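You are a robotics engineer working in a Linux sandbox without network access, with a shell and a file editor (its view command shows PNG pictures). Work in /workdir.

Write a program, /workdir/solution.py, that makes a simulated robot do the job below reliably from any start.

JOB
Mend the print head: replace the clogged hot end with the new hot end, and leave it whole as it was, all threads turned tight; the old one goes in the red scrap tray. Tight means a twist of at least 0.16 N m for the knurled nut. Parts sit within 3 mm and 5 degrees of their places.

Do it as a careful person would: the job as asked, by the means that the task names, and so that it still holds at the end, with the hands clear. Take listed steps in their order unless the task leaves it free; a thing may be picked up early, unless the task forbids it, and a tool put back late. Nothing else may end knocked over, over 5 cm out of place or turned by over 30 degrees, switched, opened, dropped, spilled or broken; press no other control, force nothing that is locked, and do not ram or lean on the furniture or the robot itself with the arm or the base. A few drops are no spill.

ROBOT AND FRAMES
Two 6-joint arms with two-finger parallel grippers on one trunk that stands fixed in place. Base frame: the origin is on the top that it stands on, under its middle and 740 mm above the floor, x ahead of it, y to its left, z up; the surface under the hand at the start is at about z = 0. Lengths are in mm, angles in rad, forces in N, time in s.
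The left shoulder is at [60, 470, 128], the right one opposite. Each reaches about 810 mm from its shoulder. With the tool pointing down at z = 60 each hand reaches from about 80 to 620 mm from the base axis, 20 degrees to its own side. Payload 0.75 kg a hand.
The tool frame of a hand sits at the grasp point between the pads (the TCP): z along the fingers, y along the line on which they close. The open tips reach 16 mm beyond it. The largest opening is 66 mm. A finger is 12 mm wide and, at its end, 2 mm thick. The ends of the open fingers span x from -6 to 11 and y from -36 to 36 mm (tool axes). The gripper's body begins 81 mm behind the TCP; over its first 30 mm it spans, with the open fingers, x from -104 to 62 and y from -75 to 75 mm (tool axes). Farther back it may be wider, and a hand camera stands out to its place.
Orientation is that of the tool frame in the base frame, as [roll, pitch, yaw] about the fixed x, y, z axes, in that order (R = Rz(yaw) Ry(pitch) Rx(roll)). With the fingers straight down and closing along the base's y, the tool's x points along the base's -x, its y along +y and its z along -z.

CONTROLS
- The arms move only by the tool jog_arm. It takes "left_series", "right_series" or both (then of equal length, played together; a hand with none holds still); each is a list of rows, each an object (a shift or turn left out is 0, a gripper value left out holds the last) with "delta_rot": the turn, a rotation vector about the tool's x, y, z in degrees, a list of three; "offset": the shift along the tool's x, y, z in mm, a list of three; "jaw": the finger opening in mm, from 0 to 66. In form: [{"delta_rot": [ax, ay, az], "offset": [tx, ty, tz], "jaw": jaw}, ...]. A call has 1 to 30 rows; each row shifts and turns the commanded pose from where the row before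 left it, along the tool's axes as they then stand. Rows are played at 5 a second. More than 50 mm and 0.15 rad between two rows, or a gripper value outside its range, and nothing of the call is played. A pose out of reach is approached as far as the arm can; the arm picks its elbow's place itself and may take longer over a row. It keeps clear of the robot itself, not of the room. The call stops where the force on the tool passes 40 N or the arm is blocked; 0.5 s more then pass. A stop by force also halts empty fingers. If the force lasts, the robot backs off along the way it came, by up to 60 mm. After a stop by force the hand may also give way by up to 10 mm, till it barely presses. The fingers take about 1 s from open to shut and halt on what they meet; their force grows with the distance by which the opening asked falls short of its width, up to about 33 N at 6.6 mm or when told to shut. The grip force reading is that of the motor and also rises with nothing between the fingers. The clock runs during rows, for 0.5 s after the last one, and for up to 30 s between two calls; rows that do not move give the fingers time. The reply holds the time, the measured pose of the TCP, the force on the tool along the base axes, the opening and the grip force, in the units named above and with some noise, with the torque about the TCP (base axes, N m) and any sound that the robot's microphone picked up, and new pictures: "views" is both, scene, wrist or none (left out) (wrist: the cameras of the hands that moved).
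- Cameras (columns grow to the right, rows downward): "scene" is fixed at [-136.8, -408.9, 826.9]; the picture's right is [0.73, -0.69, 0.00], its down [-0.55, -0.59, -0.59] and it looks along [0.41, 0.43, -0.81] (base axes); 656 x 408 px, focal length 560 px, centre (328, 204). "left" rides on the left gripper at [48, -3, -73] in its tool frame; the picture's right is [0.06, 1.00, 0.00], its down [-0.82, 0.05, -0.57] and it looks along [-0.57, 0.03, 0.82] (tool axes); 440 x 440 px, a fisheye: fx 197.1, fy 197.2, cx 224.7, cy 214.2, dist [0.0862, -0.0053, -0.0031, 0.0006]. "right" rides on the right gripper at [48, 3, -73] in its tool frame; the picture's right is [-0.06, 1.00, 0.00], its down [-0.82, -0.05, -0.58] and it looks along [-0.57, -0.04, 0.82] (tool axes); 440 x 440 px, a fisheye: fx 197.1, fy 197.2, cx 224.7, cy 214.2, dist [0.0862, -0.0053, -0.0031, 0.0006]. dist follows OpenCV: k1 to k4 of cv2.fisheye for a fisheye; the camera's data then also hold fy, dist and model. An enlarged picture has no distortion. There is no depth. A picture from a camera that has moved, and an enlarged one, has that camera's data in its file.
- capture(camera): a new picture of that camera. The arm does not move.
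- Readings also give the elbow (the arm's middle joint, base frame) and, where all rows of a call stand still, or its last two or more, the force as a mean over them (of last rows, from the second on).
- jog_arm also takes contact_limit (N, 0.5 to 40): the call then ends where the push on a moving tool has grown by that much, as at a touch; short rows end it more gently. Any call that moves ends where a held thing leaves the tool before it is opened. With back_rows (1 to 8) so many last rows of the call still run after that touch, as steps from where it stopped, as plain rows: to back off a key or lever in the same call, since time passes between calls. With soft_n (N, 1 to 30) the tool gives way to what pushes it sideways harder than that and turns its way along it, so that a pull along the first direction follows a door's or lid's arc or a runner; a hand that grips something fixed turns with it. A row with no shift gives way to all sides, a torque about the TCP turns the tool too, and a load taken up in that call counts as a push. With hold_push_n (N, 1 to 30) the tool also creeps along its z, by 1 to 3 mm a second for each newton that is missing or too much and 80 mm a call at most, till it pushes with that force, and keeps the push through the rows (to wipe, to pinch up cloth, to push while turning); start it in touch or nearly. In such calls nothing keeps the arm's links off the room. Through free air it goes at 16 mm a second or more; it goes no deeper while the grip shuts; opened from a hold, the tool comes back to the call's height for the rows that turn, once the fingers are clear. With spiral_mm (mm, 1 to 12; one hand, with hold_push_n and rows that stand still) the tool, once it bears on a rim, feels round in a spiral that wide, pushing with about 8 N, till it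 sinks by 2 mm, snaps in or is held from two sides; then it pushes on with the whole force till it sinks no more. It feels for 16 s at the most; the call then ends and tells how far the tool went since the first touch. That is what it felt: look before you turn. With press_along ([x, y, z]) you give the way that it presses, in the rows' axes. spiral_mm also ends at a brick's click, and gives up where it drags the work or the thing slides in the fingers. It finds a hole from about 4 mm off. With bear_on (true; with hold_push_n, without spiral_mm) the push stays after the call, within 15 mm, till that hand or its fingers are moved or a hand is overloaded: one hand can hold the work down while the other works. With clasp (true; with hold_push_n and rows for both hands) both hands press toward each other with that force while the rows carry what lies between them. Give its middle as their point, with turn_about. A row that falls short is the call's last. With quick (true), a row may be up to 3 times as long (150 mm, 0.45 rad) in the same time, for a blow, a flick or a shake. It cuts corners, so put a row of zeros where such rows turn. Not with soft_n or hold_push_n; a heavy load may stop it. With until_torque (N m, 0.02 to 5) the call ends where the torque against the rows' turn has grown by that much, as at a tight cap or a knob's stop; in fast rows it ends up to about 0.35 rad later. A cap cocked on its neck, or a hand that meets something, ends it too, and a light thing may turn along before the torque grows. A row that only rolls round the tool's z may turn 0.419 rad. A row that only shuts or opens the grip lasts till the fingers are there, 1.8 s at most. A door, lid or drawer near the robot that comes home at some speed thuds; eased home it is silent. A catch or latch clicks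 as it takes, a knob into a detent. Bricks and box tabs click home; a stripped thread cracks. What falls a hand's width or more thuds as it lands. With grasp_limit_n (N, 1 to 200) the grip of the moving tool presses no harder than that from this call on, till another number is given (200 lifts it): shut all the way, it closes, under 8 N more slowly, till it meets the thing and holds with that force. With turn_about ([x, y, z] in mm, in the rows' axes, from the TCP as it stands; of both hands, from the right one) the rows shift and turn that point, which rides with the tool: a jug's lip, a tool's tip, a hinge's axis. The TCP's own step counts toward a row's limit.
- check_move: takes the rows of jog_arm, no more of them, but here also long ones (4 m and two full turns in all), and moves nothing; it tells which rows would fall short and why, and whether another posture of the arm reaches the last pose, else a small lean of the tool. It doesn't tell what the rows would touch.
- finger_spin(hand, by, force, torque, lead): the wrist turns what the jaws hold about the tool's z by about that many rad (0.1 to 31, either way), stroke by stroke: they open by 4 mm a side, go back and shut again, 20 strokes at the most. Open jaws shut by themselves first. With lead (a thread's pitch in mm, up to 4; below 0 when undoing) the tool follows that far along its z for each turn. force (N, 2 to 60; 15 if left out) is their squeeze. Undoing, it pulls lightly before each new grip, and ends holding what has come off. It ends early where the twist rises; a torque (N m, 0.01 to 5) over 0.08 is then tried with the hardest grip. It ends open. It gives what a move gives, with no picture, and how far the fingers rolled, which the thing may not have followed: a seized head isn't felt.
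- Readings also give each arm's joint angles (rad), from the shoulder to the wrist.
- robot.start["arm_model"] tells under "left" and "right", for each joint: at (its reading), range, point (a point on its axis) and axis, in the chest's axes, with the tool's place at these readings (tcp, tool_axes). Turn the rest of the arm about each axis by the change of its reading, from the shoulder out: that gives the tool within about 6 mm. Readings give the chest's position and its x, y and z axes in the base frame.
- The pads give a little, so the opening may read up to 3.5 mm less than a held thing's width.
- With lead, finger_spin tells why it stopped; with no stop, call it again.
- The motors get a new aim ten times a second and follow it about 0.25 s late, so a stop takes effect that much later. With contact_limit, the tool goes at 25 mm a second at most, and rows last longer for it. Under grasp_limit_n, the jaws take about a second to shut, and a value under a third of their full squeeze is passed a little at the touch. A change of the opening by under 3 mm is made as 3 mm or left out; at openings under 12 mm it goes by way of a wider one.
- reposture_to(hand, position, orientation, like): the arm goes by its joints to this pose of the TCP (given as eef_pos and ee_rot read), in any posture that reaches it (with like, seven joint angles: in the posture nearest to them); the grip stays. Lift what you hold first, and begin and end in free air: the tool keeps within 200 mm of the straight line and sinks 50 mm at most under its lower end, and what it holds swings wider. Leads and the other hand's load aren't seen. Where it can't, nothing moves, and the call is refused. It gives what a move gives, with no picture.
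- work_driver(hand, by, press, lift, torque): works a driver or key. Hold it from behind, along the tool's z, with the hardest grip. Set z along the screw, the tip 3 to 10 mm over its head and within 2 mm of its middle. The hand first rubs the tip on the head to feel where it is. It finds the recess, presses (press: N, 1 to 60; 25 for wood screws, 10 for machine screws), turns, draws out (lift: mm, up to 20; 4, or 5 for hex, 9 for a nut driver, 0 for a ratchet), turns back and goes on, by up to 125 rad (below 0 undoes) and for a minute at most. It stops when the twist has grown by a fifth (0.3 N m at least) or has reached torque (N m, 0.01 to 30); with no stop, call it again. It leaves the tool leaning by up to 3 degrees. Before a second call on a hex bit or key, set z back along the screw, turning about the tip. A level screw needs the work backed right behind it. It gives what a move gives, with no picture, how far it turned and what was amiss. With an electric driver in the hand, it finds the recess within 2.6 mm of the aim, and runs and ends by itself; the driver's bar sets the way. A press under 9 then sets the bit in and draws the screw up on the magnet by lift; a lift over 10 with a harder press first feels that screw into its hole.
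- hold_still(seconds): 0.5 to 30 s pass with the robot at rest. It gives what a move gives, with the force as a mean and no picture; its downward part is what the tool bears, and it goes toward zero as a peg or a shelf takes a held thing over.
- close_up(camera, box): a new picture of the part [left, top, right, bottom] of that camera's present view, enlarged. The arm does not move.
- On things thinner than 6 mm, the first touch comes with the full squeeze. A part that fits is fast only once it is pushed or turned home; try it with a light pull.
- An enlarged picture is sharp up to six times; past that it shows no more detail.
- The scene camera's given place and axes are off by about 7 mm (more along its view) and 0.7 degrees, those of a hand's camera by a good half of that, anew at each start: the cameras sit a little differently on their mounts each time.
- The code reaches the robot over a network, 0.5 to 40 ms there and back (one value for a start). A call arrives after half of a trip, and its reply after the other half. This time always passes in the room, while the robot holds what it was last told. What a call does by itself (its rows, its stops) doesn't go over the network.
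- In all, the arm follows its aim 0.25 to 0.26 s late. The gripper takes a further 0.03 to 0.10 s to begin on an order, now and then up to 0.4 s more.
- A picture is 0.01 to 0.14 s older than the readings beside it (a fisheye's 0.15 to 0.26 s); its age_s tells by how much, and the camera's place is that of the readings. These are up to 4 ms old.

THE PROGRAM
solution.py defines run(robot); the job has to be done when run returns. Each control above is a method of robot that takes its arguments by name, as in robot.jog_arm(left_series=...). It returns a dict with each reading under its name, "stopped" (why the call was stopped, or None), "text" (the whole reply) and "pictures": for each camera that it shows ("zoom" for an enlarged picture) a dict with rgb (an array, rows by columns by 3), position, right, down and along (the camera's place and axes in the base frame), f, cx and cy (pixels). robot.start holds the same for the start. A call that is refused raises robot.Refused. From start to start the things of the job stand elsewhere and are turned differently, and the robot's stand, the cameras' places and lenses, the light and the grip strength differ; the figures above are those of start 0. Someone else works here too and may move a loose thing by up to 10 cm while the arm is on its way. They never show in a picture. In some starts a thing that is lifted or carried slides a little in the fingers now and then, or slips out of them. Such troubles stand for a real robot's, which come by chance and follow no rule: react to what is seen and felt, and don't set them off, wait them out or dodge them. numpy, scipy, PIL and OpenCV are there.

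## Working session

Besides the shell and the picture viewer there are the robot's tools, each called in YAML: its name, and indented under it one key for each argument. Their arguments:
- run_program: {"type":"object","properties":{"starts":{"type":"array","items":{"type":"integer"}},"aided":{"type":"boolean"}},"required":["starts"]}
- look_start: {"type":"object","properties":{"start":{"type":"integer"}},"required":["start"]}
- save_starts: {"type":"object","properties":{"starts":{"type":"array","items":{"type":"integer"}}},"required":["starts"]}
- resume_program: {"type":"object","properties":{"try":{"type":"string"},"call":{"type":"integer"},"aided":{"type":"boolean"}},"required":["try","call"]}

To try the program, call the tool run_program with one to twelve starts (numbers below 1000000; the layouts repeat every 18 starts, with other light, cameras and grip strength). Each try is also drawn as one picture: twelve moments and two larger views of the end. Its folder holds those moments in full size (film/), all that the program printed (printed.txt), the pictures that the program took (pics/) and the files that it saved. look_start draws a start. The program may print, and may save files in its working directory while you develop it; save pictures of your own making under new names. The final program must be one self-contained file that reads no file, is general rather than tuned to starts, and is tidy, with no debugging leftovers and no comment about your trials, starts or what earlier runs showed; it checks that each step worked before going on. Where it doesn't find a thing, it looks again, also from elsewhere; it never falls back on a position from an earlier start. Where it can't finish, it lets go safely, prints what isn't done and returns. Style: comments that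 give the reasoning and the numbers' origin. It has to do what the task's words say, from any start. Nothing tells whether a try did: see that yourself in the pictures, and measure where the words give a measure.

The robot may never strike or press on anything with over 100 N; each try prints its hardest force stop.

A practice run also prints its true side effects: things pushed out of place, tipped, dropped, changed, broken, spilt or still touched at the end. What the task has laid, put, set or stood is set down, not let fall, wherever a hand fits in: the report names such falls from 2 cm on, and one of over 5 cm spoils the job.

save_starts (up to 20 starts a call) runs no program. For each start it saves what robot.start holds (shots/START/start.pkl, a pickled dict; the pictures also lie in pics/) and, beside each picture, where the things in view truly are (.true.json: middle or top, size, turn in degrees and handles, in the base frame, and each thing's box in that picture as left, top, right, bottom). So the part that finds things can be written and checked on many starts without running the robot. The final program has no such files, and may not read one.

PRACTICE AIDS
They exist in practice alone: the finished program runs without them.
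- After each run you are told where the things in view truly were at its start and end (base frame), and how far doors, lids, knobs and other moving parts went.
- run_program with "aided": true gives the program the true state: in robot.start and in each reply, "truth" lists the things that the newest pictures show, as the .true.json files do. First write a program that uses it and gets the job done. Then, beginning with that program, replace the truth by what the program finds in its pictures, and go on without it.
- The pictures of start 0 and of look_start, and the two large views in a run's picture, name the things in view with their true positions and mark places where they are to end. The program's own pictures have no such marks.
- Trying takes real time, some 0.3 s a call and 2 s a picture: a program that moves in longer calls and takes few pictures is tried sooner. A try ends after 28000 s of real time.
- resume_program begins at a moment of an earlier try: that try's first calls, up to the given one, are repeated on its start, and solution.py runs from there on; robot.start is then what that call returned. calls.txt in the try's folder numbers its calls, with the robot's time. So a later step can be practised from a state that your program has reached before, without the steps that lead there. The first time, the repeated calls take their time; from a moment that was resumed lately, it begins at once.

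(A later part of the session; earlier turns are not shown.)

View /workdir/v/scenes0.png

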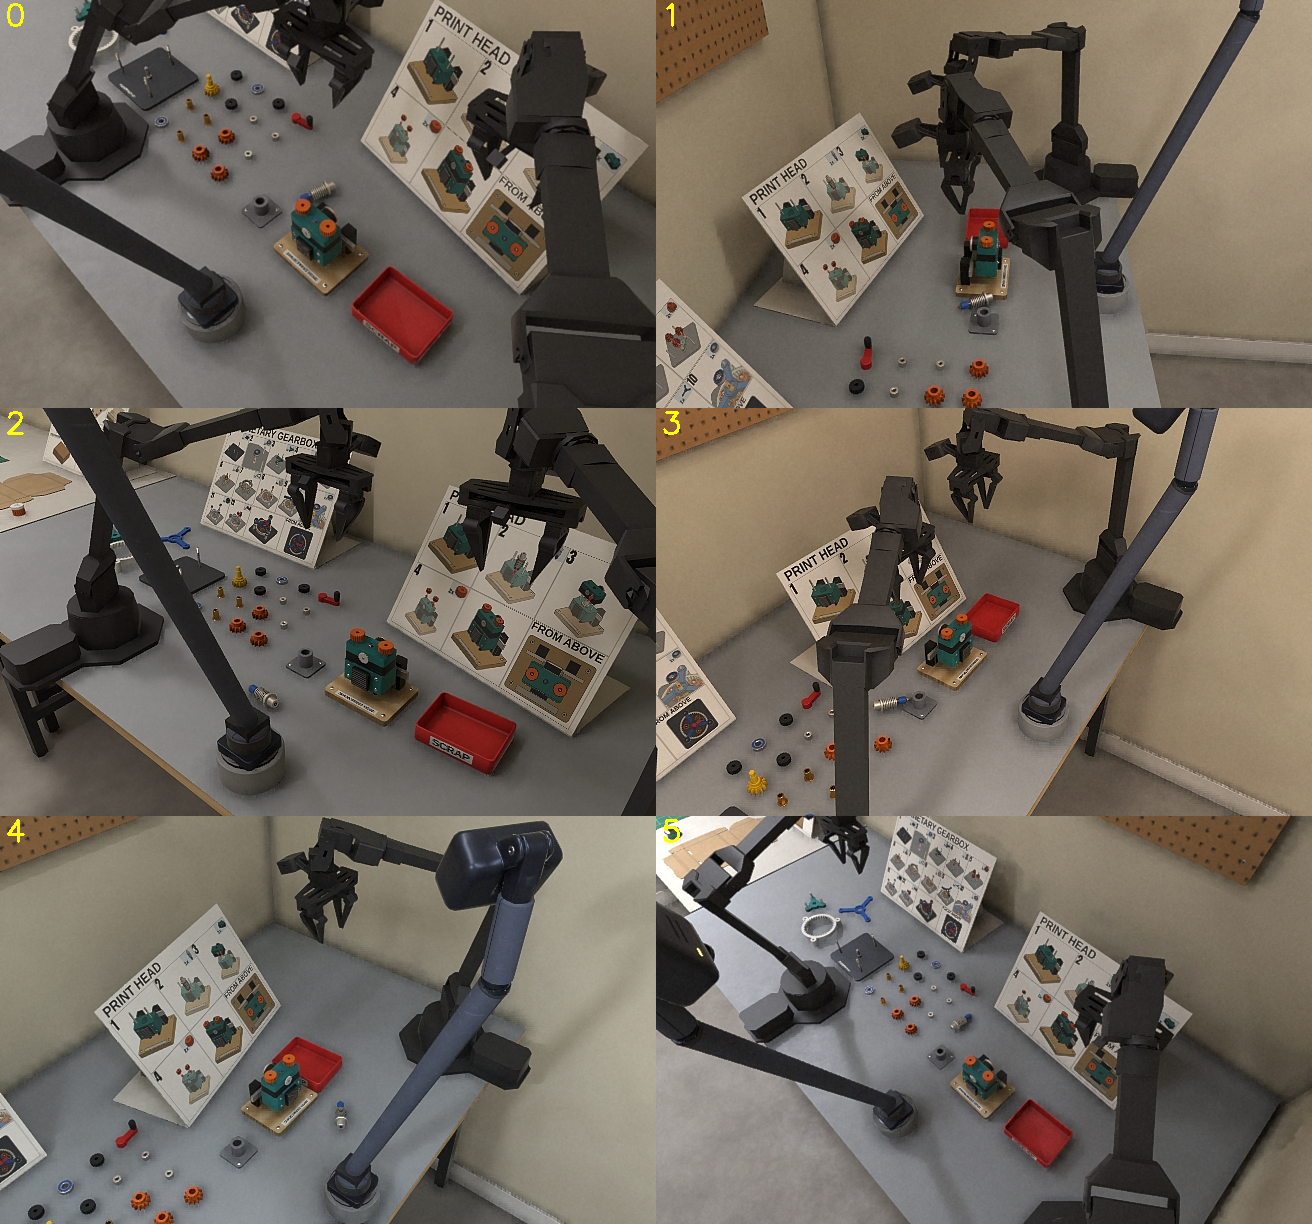

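View /workdir/v/scenes1.png

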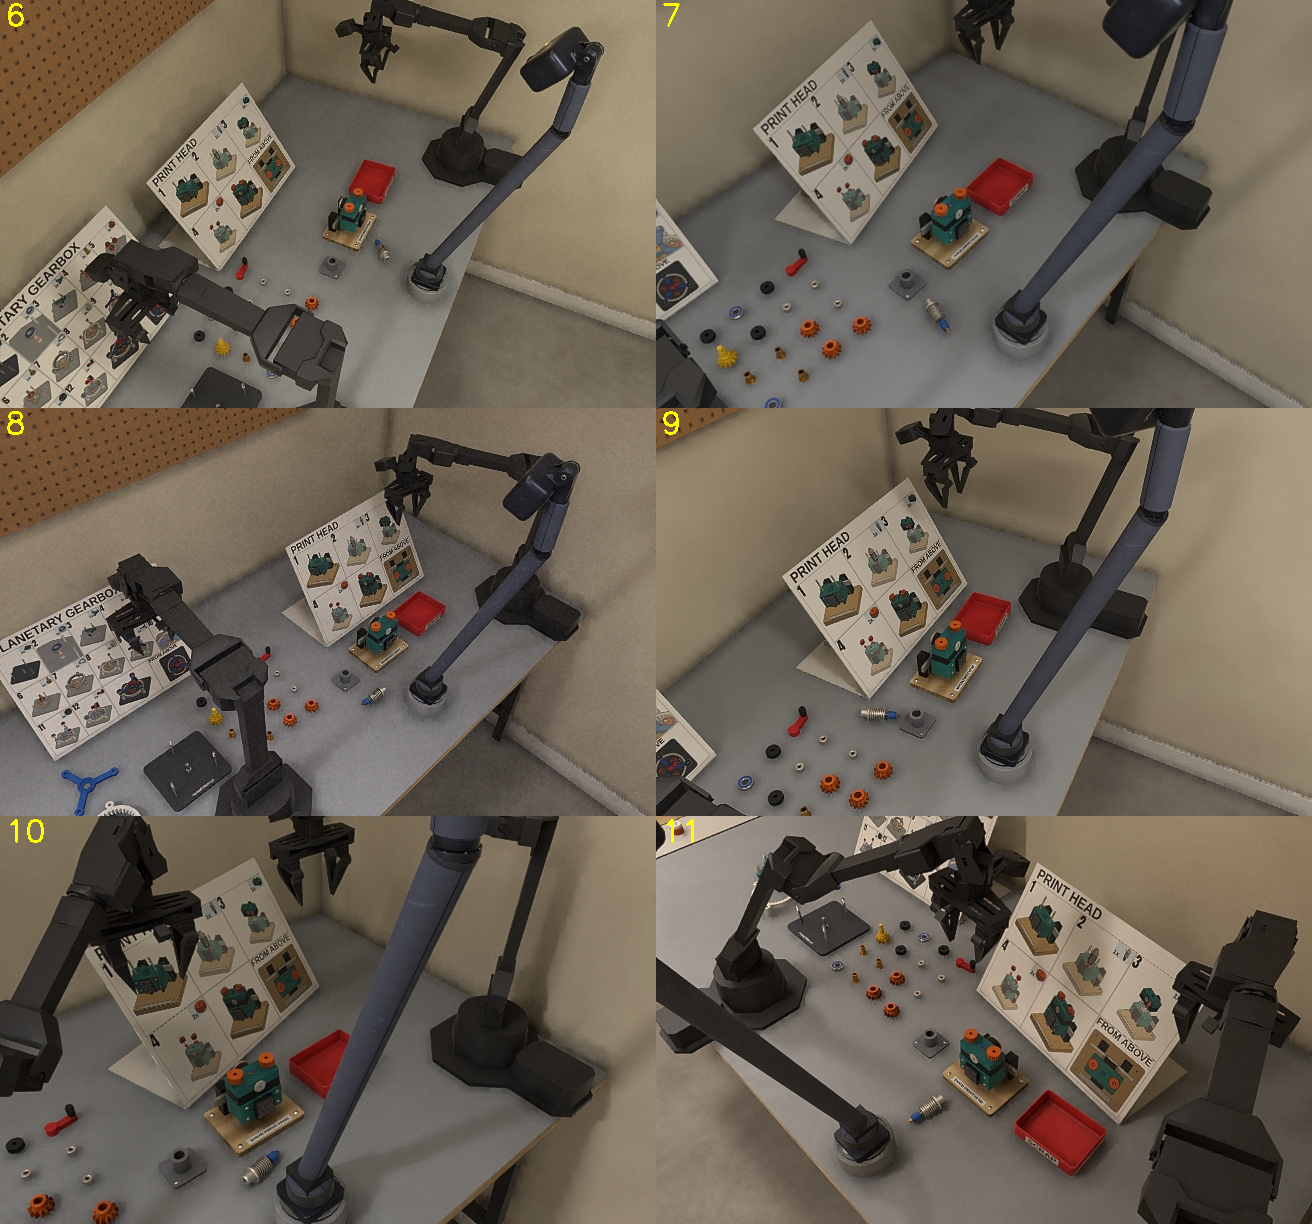

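View /workdir/v/scenes2.png

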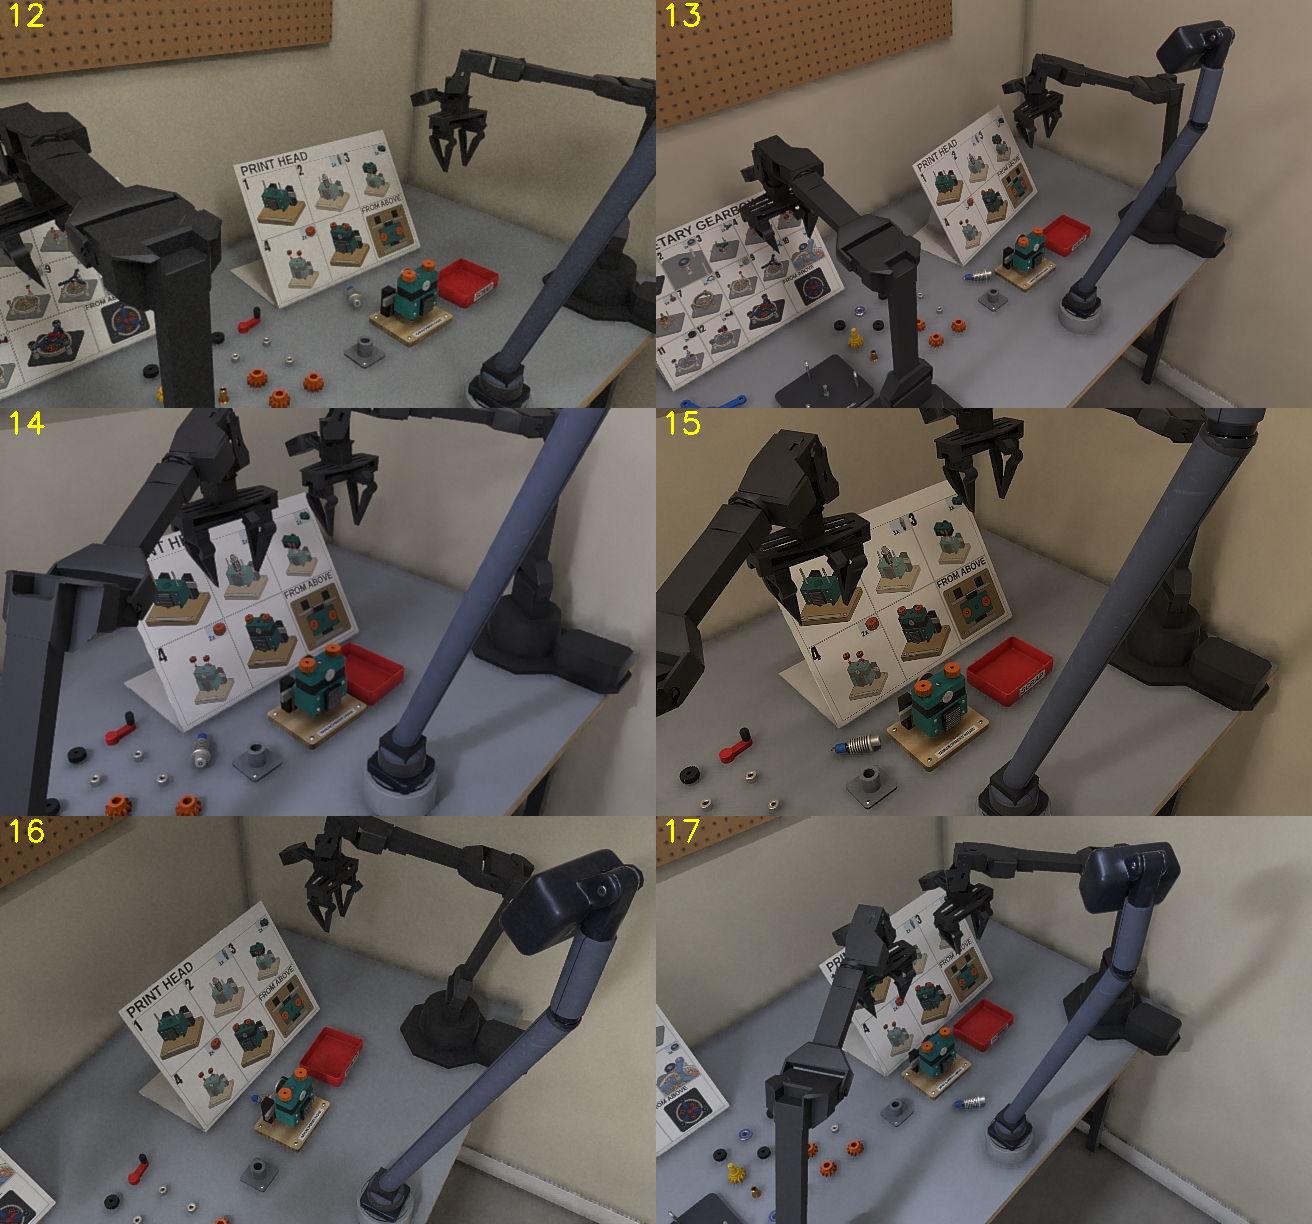

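```bash
cd /workdir; cat > solution.py <<'E'
import numpy as np
def run(robot):
    print(robot.start.get('truth'))
    for box in ([390,60,656,330],[440,90,560,210],[500,100,620,220],[380,170,500,290],[540,120,656,240],[310,210,430,330],[230,255,300,325],[270,220,340,290]):
        r=robot.close_up(camera='scene',box=box)
        print(r['text']); 
        for k,p in r['pictures'].items(): print(k,{a:(b if a!='rgb' else b.shape) for a,b in p.items()})
    r=robot.close_up(camera='left',box=[80,0,240,140])
    for k,p in r['pictures'].items(): print(k,{a:(b if a!='rgb' else b.shape) for a,b in p.items()})
    print([a for a in dir(robot) if not a.startswith('_')])
E
```

```text
(no output)
```

run_program:
  starts: [2]
  aided: true

```text
start 2: the program ran to its end; ended at 0 s after 9 calls; force stops 0; side effects: none; picture: runs/002_start2/film.png
truly, at the start (base frame, mm): new hot end middle [117.0, 96.0, 12.0], turned -8.0 degrees; extruder middle [248.0, -40.0, 94.0], turned -90.0 degrees; knurled nut middle [241.0, -12.0, 116.0], turned -90.0 degrees; knurled nut middle [241.0, -68.0, 116.0], turned -90.0 degrees; scrap top [256.0, -215.0, 4.0], turned -87.0 degrees; red scrap tray middle [256.0, -215.0, 16.0], turned -87.0 degrees; spacer middle [303.0, 218.0, 6.0], turned -99.0 degrees; planet gear middle [234.0, 221.0, 11.0], turned -72.0 degrees; spacer middle [372.0, 217.0, 6.0], turned -101.0 degrees; print head leaflet middle [501.0, -161.0, 133.0], turned -102.0 degrees; crank middle [438.0, 209.0, 16.0], turned -82.0 degrees; planet gear middle [302.0, 286.0, 11.0], turned -77.0 degrees; planet gear middle [239.0, 287.0, 11.0], turned -115.0 degrees; spacer middle [371.0, 284.0, 6.0], turned -92.0 degrees; thumb nut middle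 [437.0, 280.0, 8.0], turned -90.0 degrees; brass bush middle [303.0, 350.0, 11.0], turned -109.0 degrees
truly, at the end (base frame, mm): new hot end middle [117.0, 96.0, 12.0], turned -8.0 degrees; extruder middle [248.0, -40.0, 94.0], turned -90.0 degrees; knurled nut middle [241.0, -12.0, 116.0], turned -90.0 degrees; knurled nut middle [241.0, -68.0, 116.0], turned -90.0 degrees; scrap top [256.0, -215.0, 4.0], turned -87.0 degrees; red scrap tray middle [256.0, -215.0, 16.0], turned -87.0 degrees; spacer middle [303.0, 218.0, 6.0], turned -99.0 degrees; planet gear middle [234.0, 221.0, 11.0], turned -72.0 degrees; spacer middle [372.0, 217.0, 6.0], turned -101.0 degrees; print head leaflet middle [501.0, -161.0, 133.0], turned -102.0 degrees; crank middle [438.0, 209.0, 16.0], turned -82.0 degrees; planet gear middle [302.0, 286.0, 11.0], turned -77.0 degrees; planet gear middle [239.0, 287.0, 11.0], turned -115.0 degrees; spacer middle [371.0, 284.0, 6.0], turned -92.0 degrees; thumb nut middle [437.0, 280.0, 8.0], turned -90.0 degrees; brass bush middle [303.0, 350.0, 11.0], turned -109.0 degrees
: 847.0, 'cx': 160.4, 'cy': 217.6, 'age_s': 0.06, 'rgb': (408, 656, 3)}
3.40 times; it has an f, cx and cy of its own
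zoom {'position': array([-381.7, -459.1,  655.8]), 'right': array([ 0.637 , -0.7709,  0.    ]), 'down': array([-0.4148, -0.3427, -0.8429]), 'along': array([ 0.6498,  0.5369, -0.538 ]), 'f': 1905.7, 'cx': -256.8, 'cy': 387.6, 'age_s': 0.07, 'rgb': (408, 656, 3)}
3.40 times; it has an f, cx and cy of its own
zoom {'position': array([-381.7, -459.1,  655.8]), 'right': array([ 0.637 , -0.7709,  0.    ]), 'down': array([-0.4148, -0.3427, -0.8429]), 'along': array([ 0.6498,  0.5369, -0.538 ]), 'f': 1905.7, 'cx': -459.2, 'cy': 353.6, 'age_s': 0.08, 'rgb': (408, 656, 3)}
3.40 times; it has an f, cx and cy of its own
zoom {'position': array([-381.7, -459.1,  655.8]), 'right': array([ 0.637 , -0.7709,  0.    ]), 'down': array([-0.4148, -0.3427, -0.8429]), 'along': array([ 0.6498,  0.5369, -0.538 ]), 'f': 1905.7, 'cx': -52.8, 'cy': 115.6, 'age_s': 0.08, 'rgb': (408, 656, 3)}
3.40 times; it has an f, cx and cy of its own
zoom {'position': array([-381.7, -459.1,  655.8]), 'right': array([ 0.637 , -0.7709,  0.    ]), 'down': array([-0.4148, -0.3427, -0.8429]), 'along': array([ 0.6498,  0.5369, -0.538 ]), 'f': 1905.7, 'cx': -459.2, 'cy': 285.6, 'age_s': 0.09, 'rgb': (408, 656, 3)}
3.40 times; it has an f, cx and cy of its own
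zoom {'position': array([-381.7, -459.1,  655.8]), 'right': array([ 0.637 , -0.7709,  0.    ]), 'down': array([-0.4148, -0.3427, -0.8429]), 'along': array([ 0.6498,  0.5369, -0.538 ]), 'f': 1905.7, 'cx': 185.2, 'cy': -20.4, 'age_s': 0.1, 'rgb': (408, 656, 3)}
5.83 times; it has an f, cx and cy of its own
zoom {'position': array([-381.7, -459.1,  655.8]), 'right': array([ 0.637 , -0.7709,  0.    ]), 'down': array([-0.4148, -0.3427, -0.8429]), 'along': array([ 0.6498,  0.5369, -0.538 ]), 'f': 3266.8, 'cx': 695.2, 'cy': -297.3, 'age_s': 0.11, 'rgb': (408, 656, 3)}
5.83 times; it has an f, cx and cy of its own
zoom {'position': array([-381.7, -459.1,  655.8]), 'right': array([ 0.637 , -0.7709,  0.    ]), 'down': array([-0.4148, -0.3427, -0.8429]), 'along': array([ 0.6498,  0.5369, -0.538 ]), 'f': 3266.8, 'cx': 462.1, 'cy': -93.3, 'age_s': 0.063, 'rgb': (408, 656, 3)}
zoom {'position': array([230.1,  80.3, 343.8]), 'right': array([-0.056 ,  0.9982,  0.0178]), 'down': array([0.8217, 0.036 , 0.5687]), 'along': array([ 0.5671,  0.0465, -0.8224]), 'f': 194.9, 'cx': 417.8, 'cy': 417.8, 'age_s': 0.24, 'rgb': (440, 440, 3)}
['Refused', 'start']
```

```bash
cd /workdir; ls -R runs/002_start2; cat runs/002_start2/calls.txt; head -c 1500 runs/002_start2/printed.txt; cd runs/002_start2/pics; python3 -c "
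import cv2,glob,numpy as np
fs=sorted(glob.glob('*zoom*.png'))
ims=[cv2.imread(f) for f in fs[:8]]
g=np.vstack([np.hstack(ims[2*i:2*i+2]) for i in range(4)])
cv2.imwrite('/workdir/v/a.png',g)
"
```

```text
runs/002_start2:
calls.txt
film
film.png
pics
printed.txt
solution.py

runs/002_start2/film:
00_0s.png
01_0s.png
02_0s.png
03_0s.png
04_0s.png
05_0s.png
06_0s.png
07_0s.png
08_0s.png
09_0s.png
10_0s.png
11_0s.png

runs/002_start2/pics:
000_left.json
000_left.png
000_right.json
000_right.png
000_scene.json
000_scene.png
001_zoom.json
001_zoom.png
002_zoom.json
002_zoom.png
003_zoom.json
003_zoom.png
004_zoom.json
004_zoom.png
005_zoom.json
005_zoom.png
006_zoom.json
006_zoom.png
007_zoom.json
007_zoom.png
008_zoom.json
008_zoom.png
009_zoom.json
009_zoom.png
1 0.0 s close_up
2 0.0 s close_up
3 0.1 s close_up
4 0.1 s close_up
5 0.1 s close_up
6 0.1 s close_up
7 0.1 s close_up
8 0.1 s close_up
9 0.1 s close_up
[{'name': 'new hot end', 'centre': [117.0, 96.0, 12.0], 'size': [28.0, 28.0, 76.0], 'yaw': -8.0, 'tilt': 84, 'foot_top_z': [-6.0, 30.0]}, {'name': 'extruder', 'centre': [248.0, -40.0, 94.0], 'size': [78.0, 56.0, 36.0], 'yaw': -90.0, 'tilt': 0, 'foot_top_z': [76.0, 112.0]}, {'name': 'knurled nut', 'centre': [241.0, -12.0, 116.0], 'size': [25.0, 25.0, 15.0], 'yaw': -90.0, 'tilt': 0, 'foot_top_z': [109.0, 124.0]}, {'name': 'knurled nut', 'centre': [241.0, -68.0, 116.0], 'size': [25.0, 25.0, 15.0], 'yaw': -90.0, 'tilt': 0, 'foot_top_z': [109.0, 124.0]}, {'name': 'scrap', 'top': [256.0, -215.0, 4.0], 'size': [124.0, 94.0], 'yaw': -87.0}, {'name': 'red scrap tray', 'centre': [256.0, -215.0, 16.0], 'size': [130.0, 100.0, 32.0], 'yaw': -87.0, 'tilt': 0, 'foot_top_z': [0.0, 32.0]}, {'name': 'spacer', 'centre': [303.0, 218.0, 6.0], 'size': [15.0, 15.0, 12.0], 'yaw': -99.0, 'tilt':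 0, 'foot_top_z': [0.0, 12.0]}, {'name': 'planet gear', 'centre': [234.0, 221.0, 11.0], 'size': [34.0, 34.0, 21.0], 'yaw': -72.0, 'tilt': 0, 'foot_top_z': [0.0, 21.0]}, {'name': 'spacer', 'centre': [372.0, 217.0, 6.0], 'size': [15.0, 15.0, 12.0], 'yaw': -101.0, 'tilt': 0, 'foot_top_z': [0.0, 12.0]}, {'name': 'print head leaflet', 'centre': [501.0, -161.0, 133.0], 'size': [420.0, 193.0, 265.0], 'yaw': -102.0, 'tilt': 0, 'foot_top_z': [0.0, 265.0]}, {'name': 'crank', 'centre': [438.0, 209.0, 16.0], 'size': [53.0, 20.0, 32.0], 'yaw': -82.0, 'tilt': 0, 'foot_top_z': [0.0, 32.0]}, {'name': 'planet gear', 'centre': 
```

View /workdir/v/a.png

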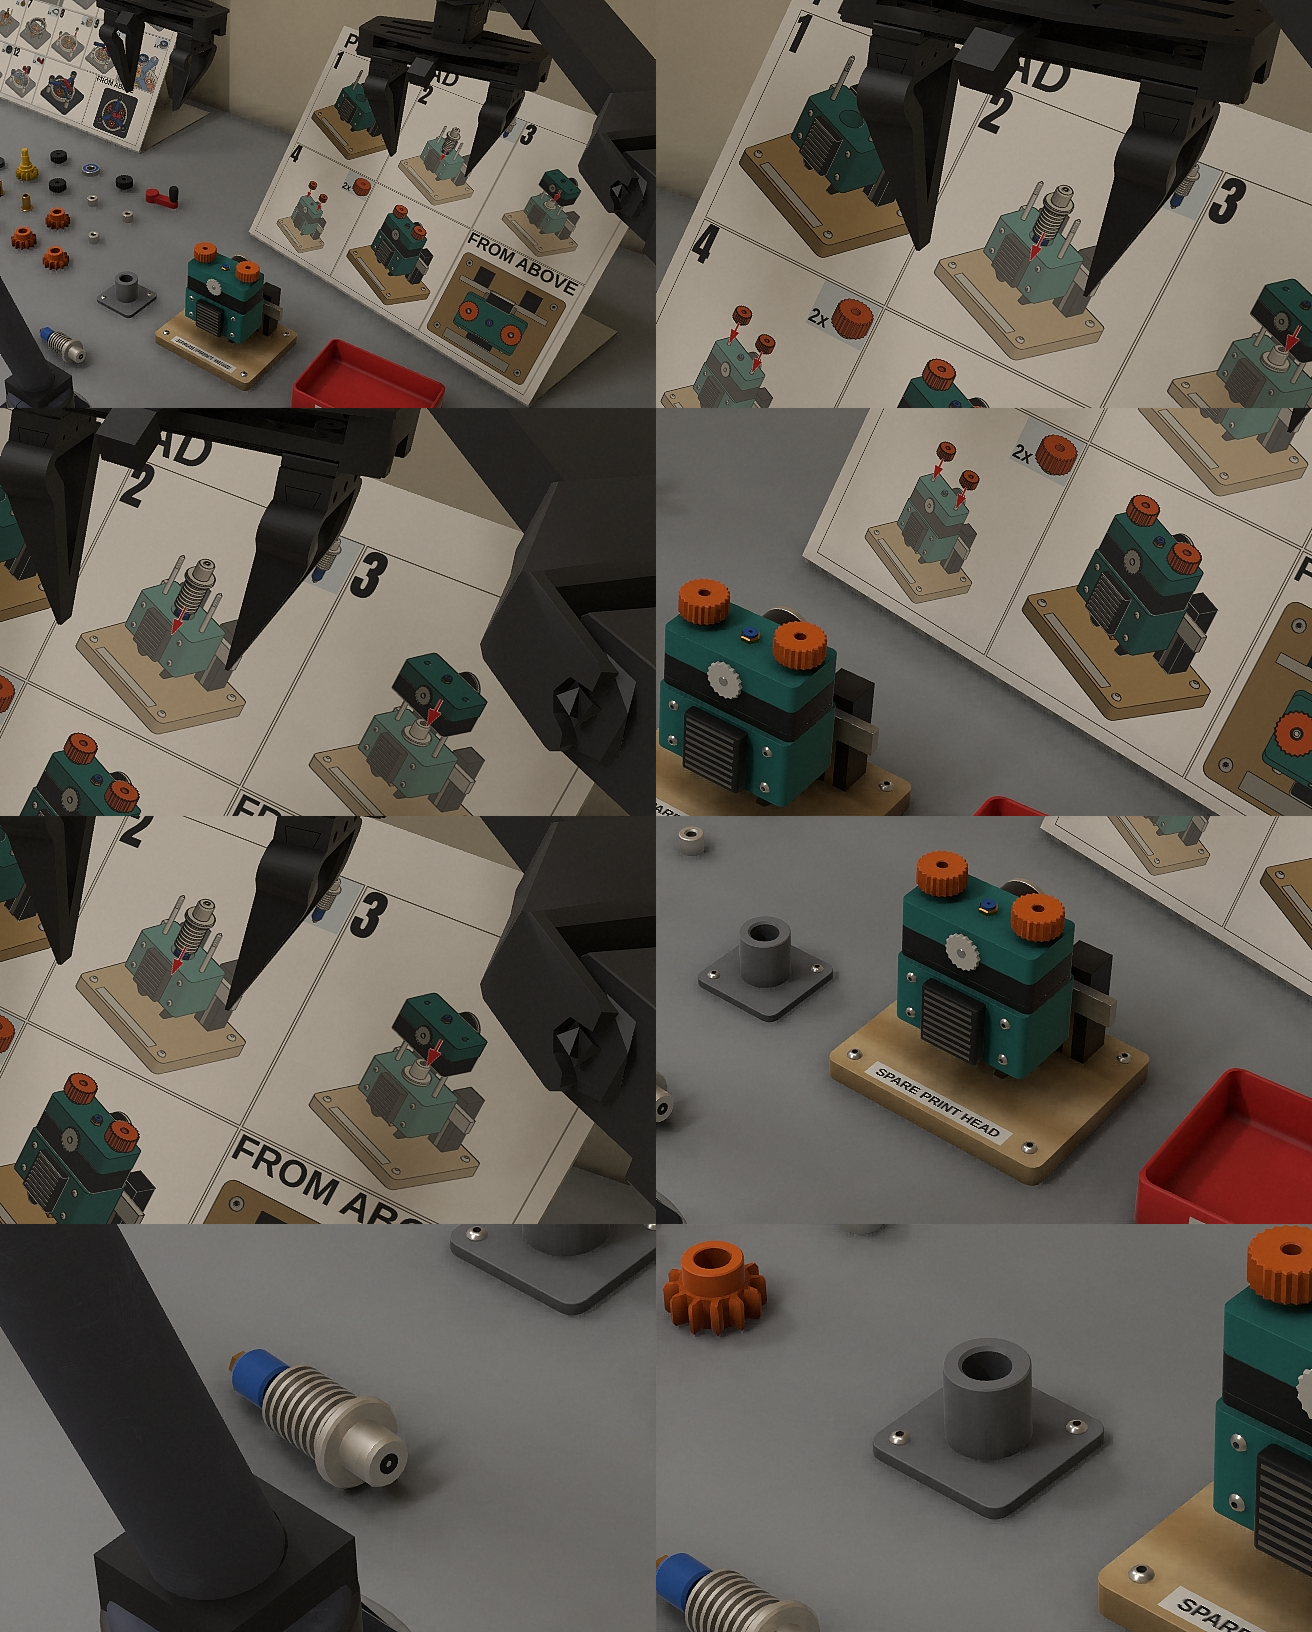

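```bash
cd /workdir
cat > lib0.py <<'E'
import numpy as np, pickle, time
from scipy.spatial.transform import Rotation as Rot
DOWN=np.diag([-1.,1.,-1.])
def rz(a): return Rot.from_euler('z',a,degrees=True).as_matrix()
def ry(a): return Rot.from_euler('y',a,degrees=True).as_matrix()
def rx(a): return Rot.from_euler('x',a,degrees=True).as_matrix()
np.set_printoptions(precision=2,suppress=True,linewidth=200)
class Arm:
    def __init__(s,robot,side):
        s.r=robot; s.side=side; s.take(robot.start); s.cR,s.cp=s.R.copy(),s.p.copy(); s.log=[]
    def take(s,r):
        s.last=r
        if s.side+'_eef_pos' in r:
            s.p=np.array(r[s.side+'_eef_pos'],float); s.R=Rot.from_euler('xyz',r[s.side+'_ee_rot']).as_matrix()
            s.q=np.array(r[s.side+'_joint angles']); s.F=np.array(r[s.side+'_force']); s.T=np.array(r[s.side+'_wrist_torque']); s.w=r[s.side+'_gripper_width']; s.g=r[s.side+'_grip_force']
        return r
    def rows(s,R,p,step=25,ang=0.1):
        rv=Rot.from_matrix(s.cR.T@R).as_rotvec()
        n=int(max(1,np.ceil(np.linalg.norm(p-s.cp)/step),np.ceil(np.linalg.norm(rv)/ang)))
        out=[];Rk=s.cR
        for k in range(n):
            out.append(dict(offset=(Rk.T@(p-s.cp)/n).tolist(),delta_rot=np.degrees(rv/n).tolist()))
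            Rk=Rk@Rot.from_rotvec(rv/n).as_matrix()
        return out
    def go(s,R,p,step=25,ang=0.1,jaw=None,wait=0,**kw):
        p=np.array(p,float)
        rows=s.rows(R,p,step,ang)+[{} for _ in range(wait)]
        if jaw is not None: rows[0]['jaw']=jaw
        while rows:
            r=s.take(s.r.jog_arm(**{s.side+'_series':rows[:30]},**kw)); rows=rows[30:]
            if r['stopped']: break
        s.cR,s.cp=R,p
        s.show()
        return r
    def show(s):
        print('t%.1f'%s.last['time'],'cmd',s.cp,'err',s.p-s.cp,np.degrees(Rot.from_matrix(s.R@s.cR.T).as_rotvec()),'F',s.F,'T',s.T,'w',s.w,s.g,s.last['stopped'])
E
cat > exp.py <<'E'
def run(robot):
    a=Arm(robot,'right'); l=Arm(robot,'left')
    l.go(DOWN,[280,300,300])
    a.go(DOWN,[241,-68,260])
    print(a.last['text'])
    a.take(robot.hold_still(seconds=2)); a.show()
    for k in range(8): a.go(DOWN,a.cp+[1,0,0])
    for k in range(12): a.go(DOWN,a.cp+[-1,0,0])
    for k in range(8): a.go(DOWN,a.cp+[0,1,0])
    for k in range(12): a.go(DOWN,a.cp+[0,-1,0])
    for k in range(8): a.go(DOWN,a.cp+[0,0,1])
    for k in range(12): a.go(DOWN,a.cp+[0,0,-1])
    out=[]
    for yaw,p in ((0,[241,-40,220]),(0,[200,-40,220]),(90,[241,-60,200]),(180,[241,-40,200]),(0,[241,-68,165])):
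        r=a.go(rz(yaw)@DOWN,p,views='wrist'); out.append(r)
    out.append(robot.close_up(camera='right',box=[120,110,320,310]))
    pickle.dump(out,open('out.pkl','wb'))
E
cat lib0.py exp.py > solution.py
```

```text
(no output)
```

run_program:
  starts: [2]
  aided: true

```text
start 2: the program ran to its end; ended at 67 s after 70 calls; force stops 0; side effects: none; picture: runs/003_start2/film.png
truly, at the start (base frame, mm): new hot end middle [117.0, 96.0, 12.0], turned -8.0 degrees; extruder middle [248.0, -40.0, 94.0], turned -90.0 degrees; knurled nut middle [241.0, -12.0, 116.0], turned -90.0 degrees; knurled nut middle [241.0, -68.0, 116.0], turned -90.0 degrees; scrap top [256.0, -215.0, 4.0], turned -87.0 degrees; red scrap tray middle [256.0, -215.0, 16.0], turned -87.0 degrees; spacer middle [303.0, 218.0, 6.0], turned -99.0 degrees; planet gear middle [234.0, 221.0, 11.0], turned -72.0 degrees; spacer middle [372.0, 217.0, 6.0], turned -101.0 degrees; print head leaflet middle [501.0, -161.0, 133.0], turned -102.0 degrees; crank middle [438.0, 209.0, 16.0], turned -82.0 degrees; planet gear middle [302.0, 286.0, 11.0], turned -77.0 degrees; planet gear middle [239.0, 287.0, 11.0], turned -115.0 degrees; spacer middle [371.0, 284.0, 6.0], turned -92.0 degrees; thumb nut middle [437.0, 280.0, 8.0], turned -90.0 degrees; brass bush middle [303.0, 350.0, 11.0], turned -109.0 degrees
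truly, at the end (base frame, mm): new hot end middle [117.0, 96.0, 12.0], turned -8.0 degrees; extruder middle [248.0, -40.0, 94.0], turned -90.0 degrees; knurled nut middle [241.0, -12.0, 116.0], turned -90.0 degrees; knurled nut middle [241.0, -68.0, 116.0], turned -90.0 degrees; scrap top [256.0, -215.0, 4.0], turned -87.0 degrees; red scrap tray middle [256.0, -215.0, 16.0], turned -87.0 degrees; print head leaflet middle [501.0, -161.0, 133.0], turned -102.0 degrees; planet gear middle [302.0, 286.0, 11.0], turned -77.0 degrees; planet gear middle [239.0, 287.0, 11.0], turned -115.0 degrees; brass bush middle [303.0, 350.0, 11.0], turned -109.0 degrees; brass bush middle [237.0, 350.0, 11.0], turned -109.0 degrees; planet gear middle [234.0, 221.0, 11.0], turned -72.0 degrees; spacer middle [303.0, 218.0, 6.0], turned -99.0 degrees; thumb nut middle [366.0, 350.0, 8.0], turned -90.0 degrees; spacer middle [371.0, 284.0, 6.0], turned -92.0 degrees; brass bush middle [304.0, 411.0, 11.0], turned -76.0 degrees
.   -0.05] w 66.0 0.1 None
t39.8 cmd [237. -72. 266.] err [ 0.   1.5 -7.4] [-1.07  0.17 -0.09] F [-1.2 -2.9 -4.6] T [ 0.09 -0.02 -0.03] w 66.0 0.1 None
t40.5 cmd [237. -72. 267.] err [-0.1  1.6 -5.6] [-0.89  0.12 -0.09] F [-2.8 -3.4 -5.4] T [ 0.14  0.   -0.08] w 66.0 0.0 None
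t41.2 cmd [237. -72. 268.] err [ 0.   1.7 -4.8] [-0.78  0.12 -0.09] F [-2.9 -5.8 -4.3] T [ 0.07 -0.01 -0.1 ] w 66.0 0.1 None
t42.0 cmd [237. -72. 267.] err [ 0.2  2.1 -3.7] [-0.61  0.   -0.09] F [1.2 3.  1. ] T [-0.1   0.06 -0.01] w 66.0 0.0 None
t42.7 cmd [237. -72. 266.] err [ 0.4  2.3 -3. ] [-0.49  0.   -0.09] F [4.2 7.8 4.2] T [-0.07  0.07 -0.03] w 66.0 0.0 None
t43.4 cmd [237. -72. 265.] err [ 0.7  2.8 -3.8] [-0.49  0.   -0.09] F [3.4 8.3 3.9] T [-0.08  0.03 -0.06] w 66.0 0.0 None
t44.1 cmd [237. -72. 264.] err [ 0.8  3.  -2.8] [-0.49  0.   -0.09] F [2.4 7.2 3.8] T [-0.06  0.08 -0.04] w 66.0 0.0 None
t44.8 cmd [237. -72. 263.] err [ 1.   3.3 -2. ] [-0.44 -0.06 -0.09] F [3.3 7.5 4.7] T [-0.15  0.07 -0.02] w 66.0 0.1 None
t45.5 cmd [237. -72. 262.] err [ 0.8  3.1 -2.8] [-0.49  0.   -0.09] F [3.3 8.  4.5] T [-0.1   0.05  0.  ] w 66.0 0.0 None
t46.2 cmd [237. -72. 261.] err [ 1.   3.4 -4.3] [-0.49  0.   -0.09] F [3.4 8.6 5.3] T [-0.08  0.08  0.03] w 66.0 0.0 None
t47.0 cmd [237. -72. 260.] err [ 1.   3.5 -3.6] [-0.49  0.   -0.09] F [3.8 8.9 4.9] T [-0.07  0.07 -0.01] w 66.0 0.1 None
t47.7 cmd [237. -72. 259.] err [ 0.8  3.2 -5.6] [-0.78  0.12 -0.09] F [ 4.4 11.2  4.7] T [-0.09  0.04  0.04] w 66.0 0.1 None
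t48.4 cmd [237. -72. 258.] err [ 0.8  3.1 -4.6] [-0.78  0.12 -0.09] F [ 4.7 11.3  3.7] T [-0.1   0.05  0.03] w 66.0 0.1 None
t49.1 cmd [237. -72. 257.] err [ 0.9  3.2 -4.5] [-0.78  0.12 -0.09] F [ 5.7 10.8  5.3] T [-0.07  0.07  0.02] w 66.0 0.0 None
t49.8 cmd [237. -72. 256.] err [ 1.   3.5 -4.2] [-0.72  0.12 -0.09] F [5.7 9.8 4.7] T [-0.06  0.06  0.01] w 66.0 0.1 None
t50.7 cmd [241. -40. 220.] err [ 0.8 -1.1  0.3] [-0.61 -0.    0.09] F [ -3.3 -10.4  -4.4] T [-0.09  0.03  0.11] w 66.0 0.0 None
t51.6 cmd [200. -40. 220.] err [ 1.4  2.9 -7.3] [-0.89 -0.    0.21] F [ 3.6 12.3  3.2] T [-0.05  0.09  0.09] w 66.0 0.3 None
t55.5 cmd [241. -60. 200.] err [-0.2  3.2 -4.6] [-0.8  -0.09 -0.18] F [3.  7.6 0.5] T [ 0.04 -0.09 -0.1 ] w 66.0 0.0 None
t59.5 cmd [241. -40. 200.] err [ 1.5 -0.5  1.2] [-0.21 -0.34 -0.69] F [-2.  -8.1 -2.8] T [ 0.04 -0.04 -0.08] w 66.0 0.0 None
t66.9 cmd [241. -68. 165.] err [-1.   2.1 -5.4] [-0.84  0.17  0.49] F [ 4.5 10.6  1.3] T [-0.1  -0.05  0.1 ] w 66.0 0.1 None
```

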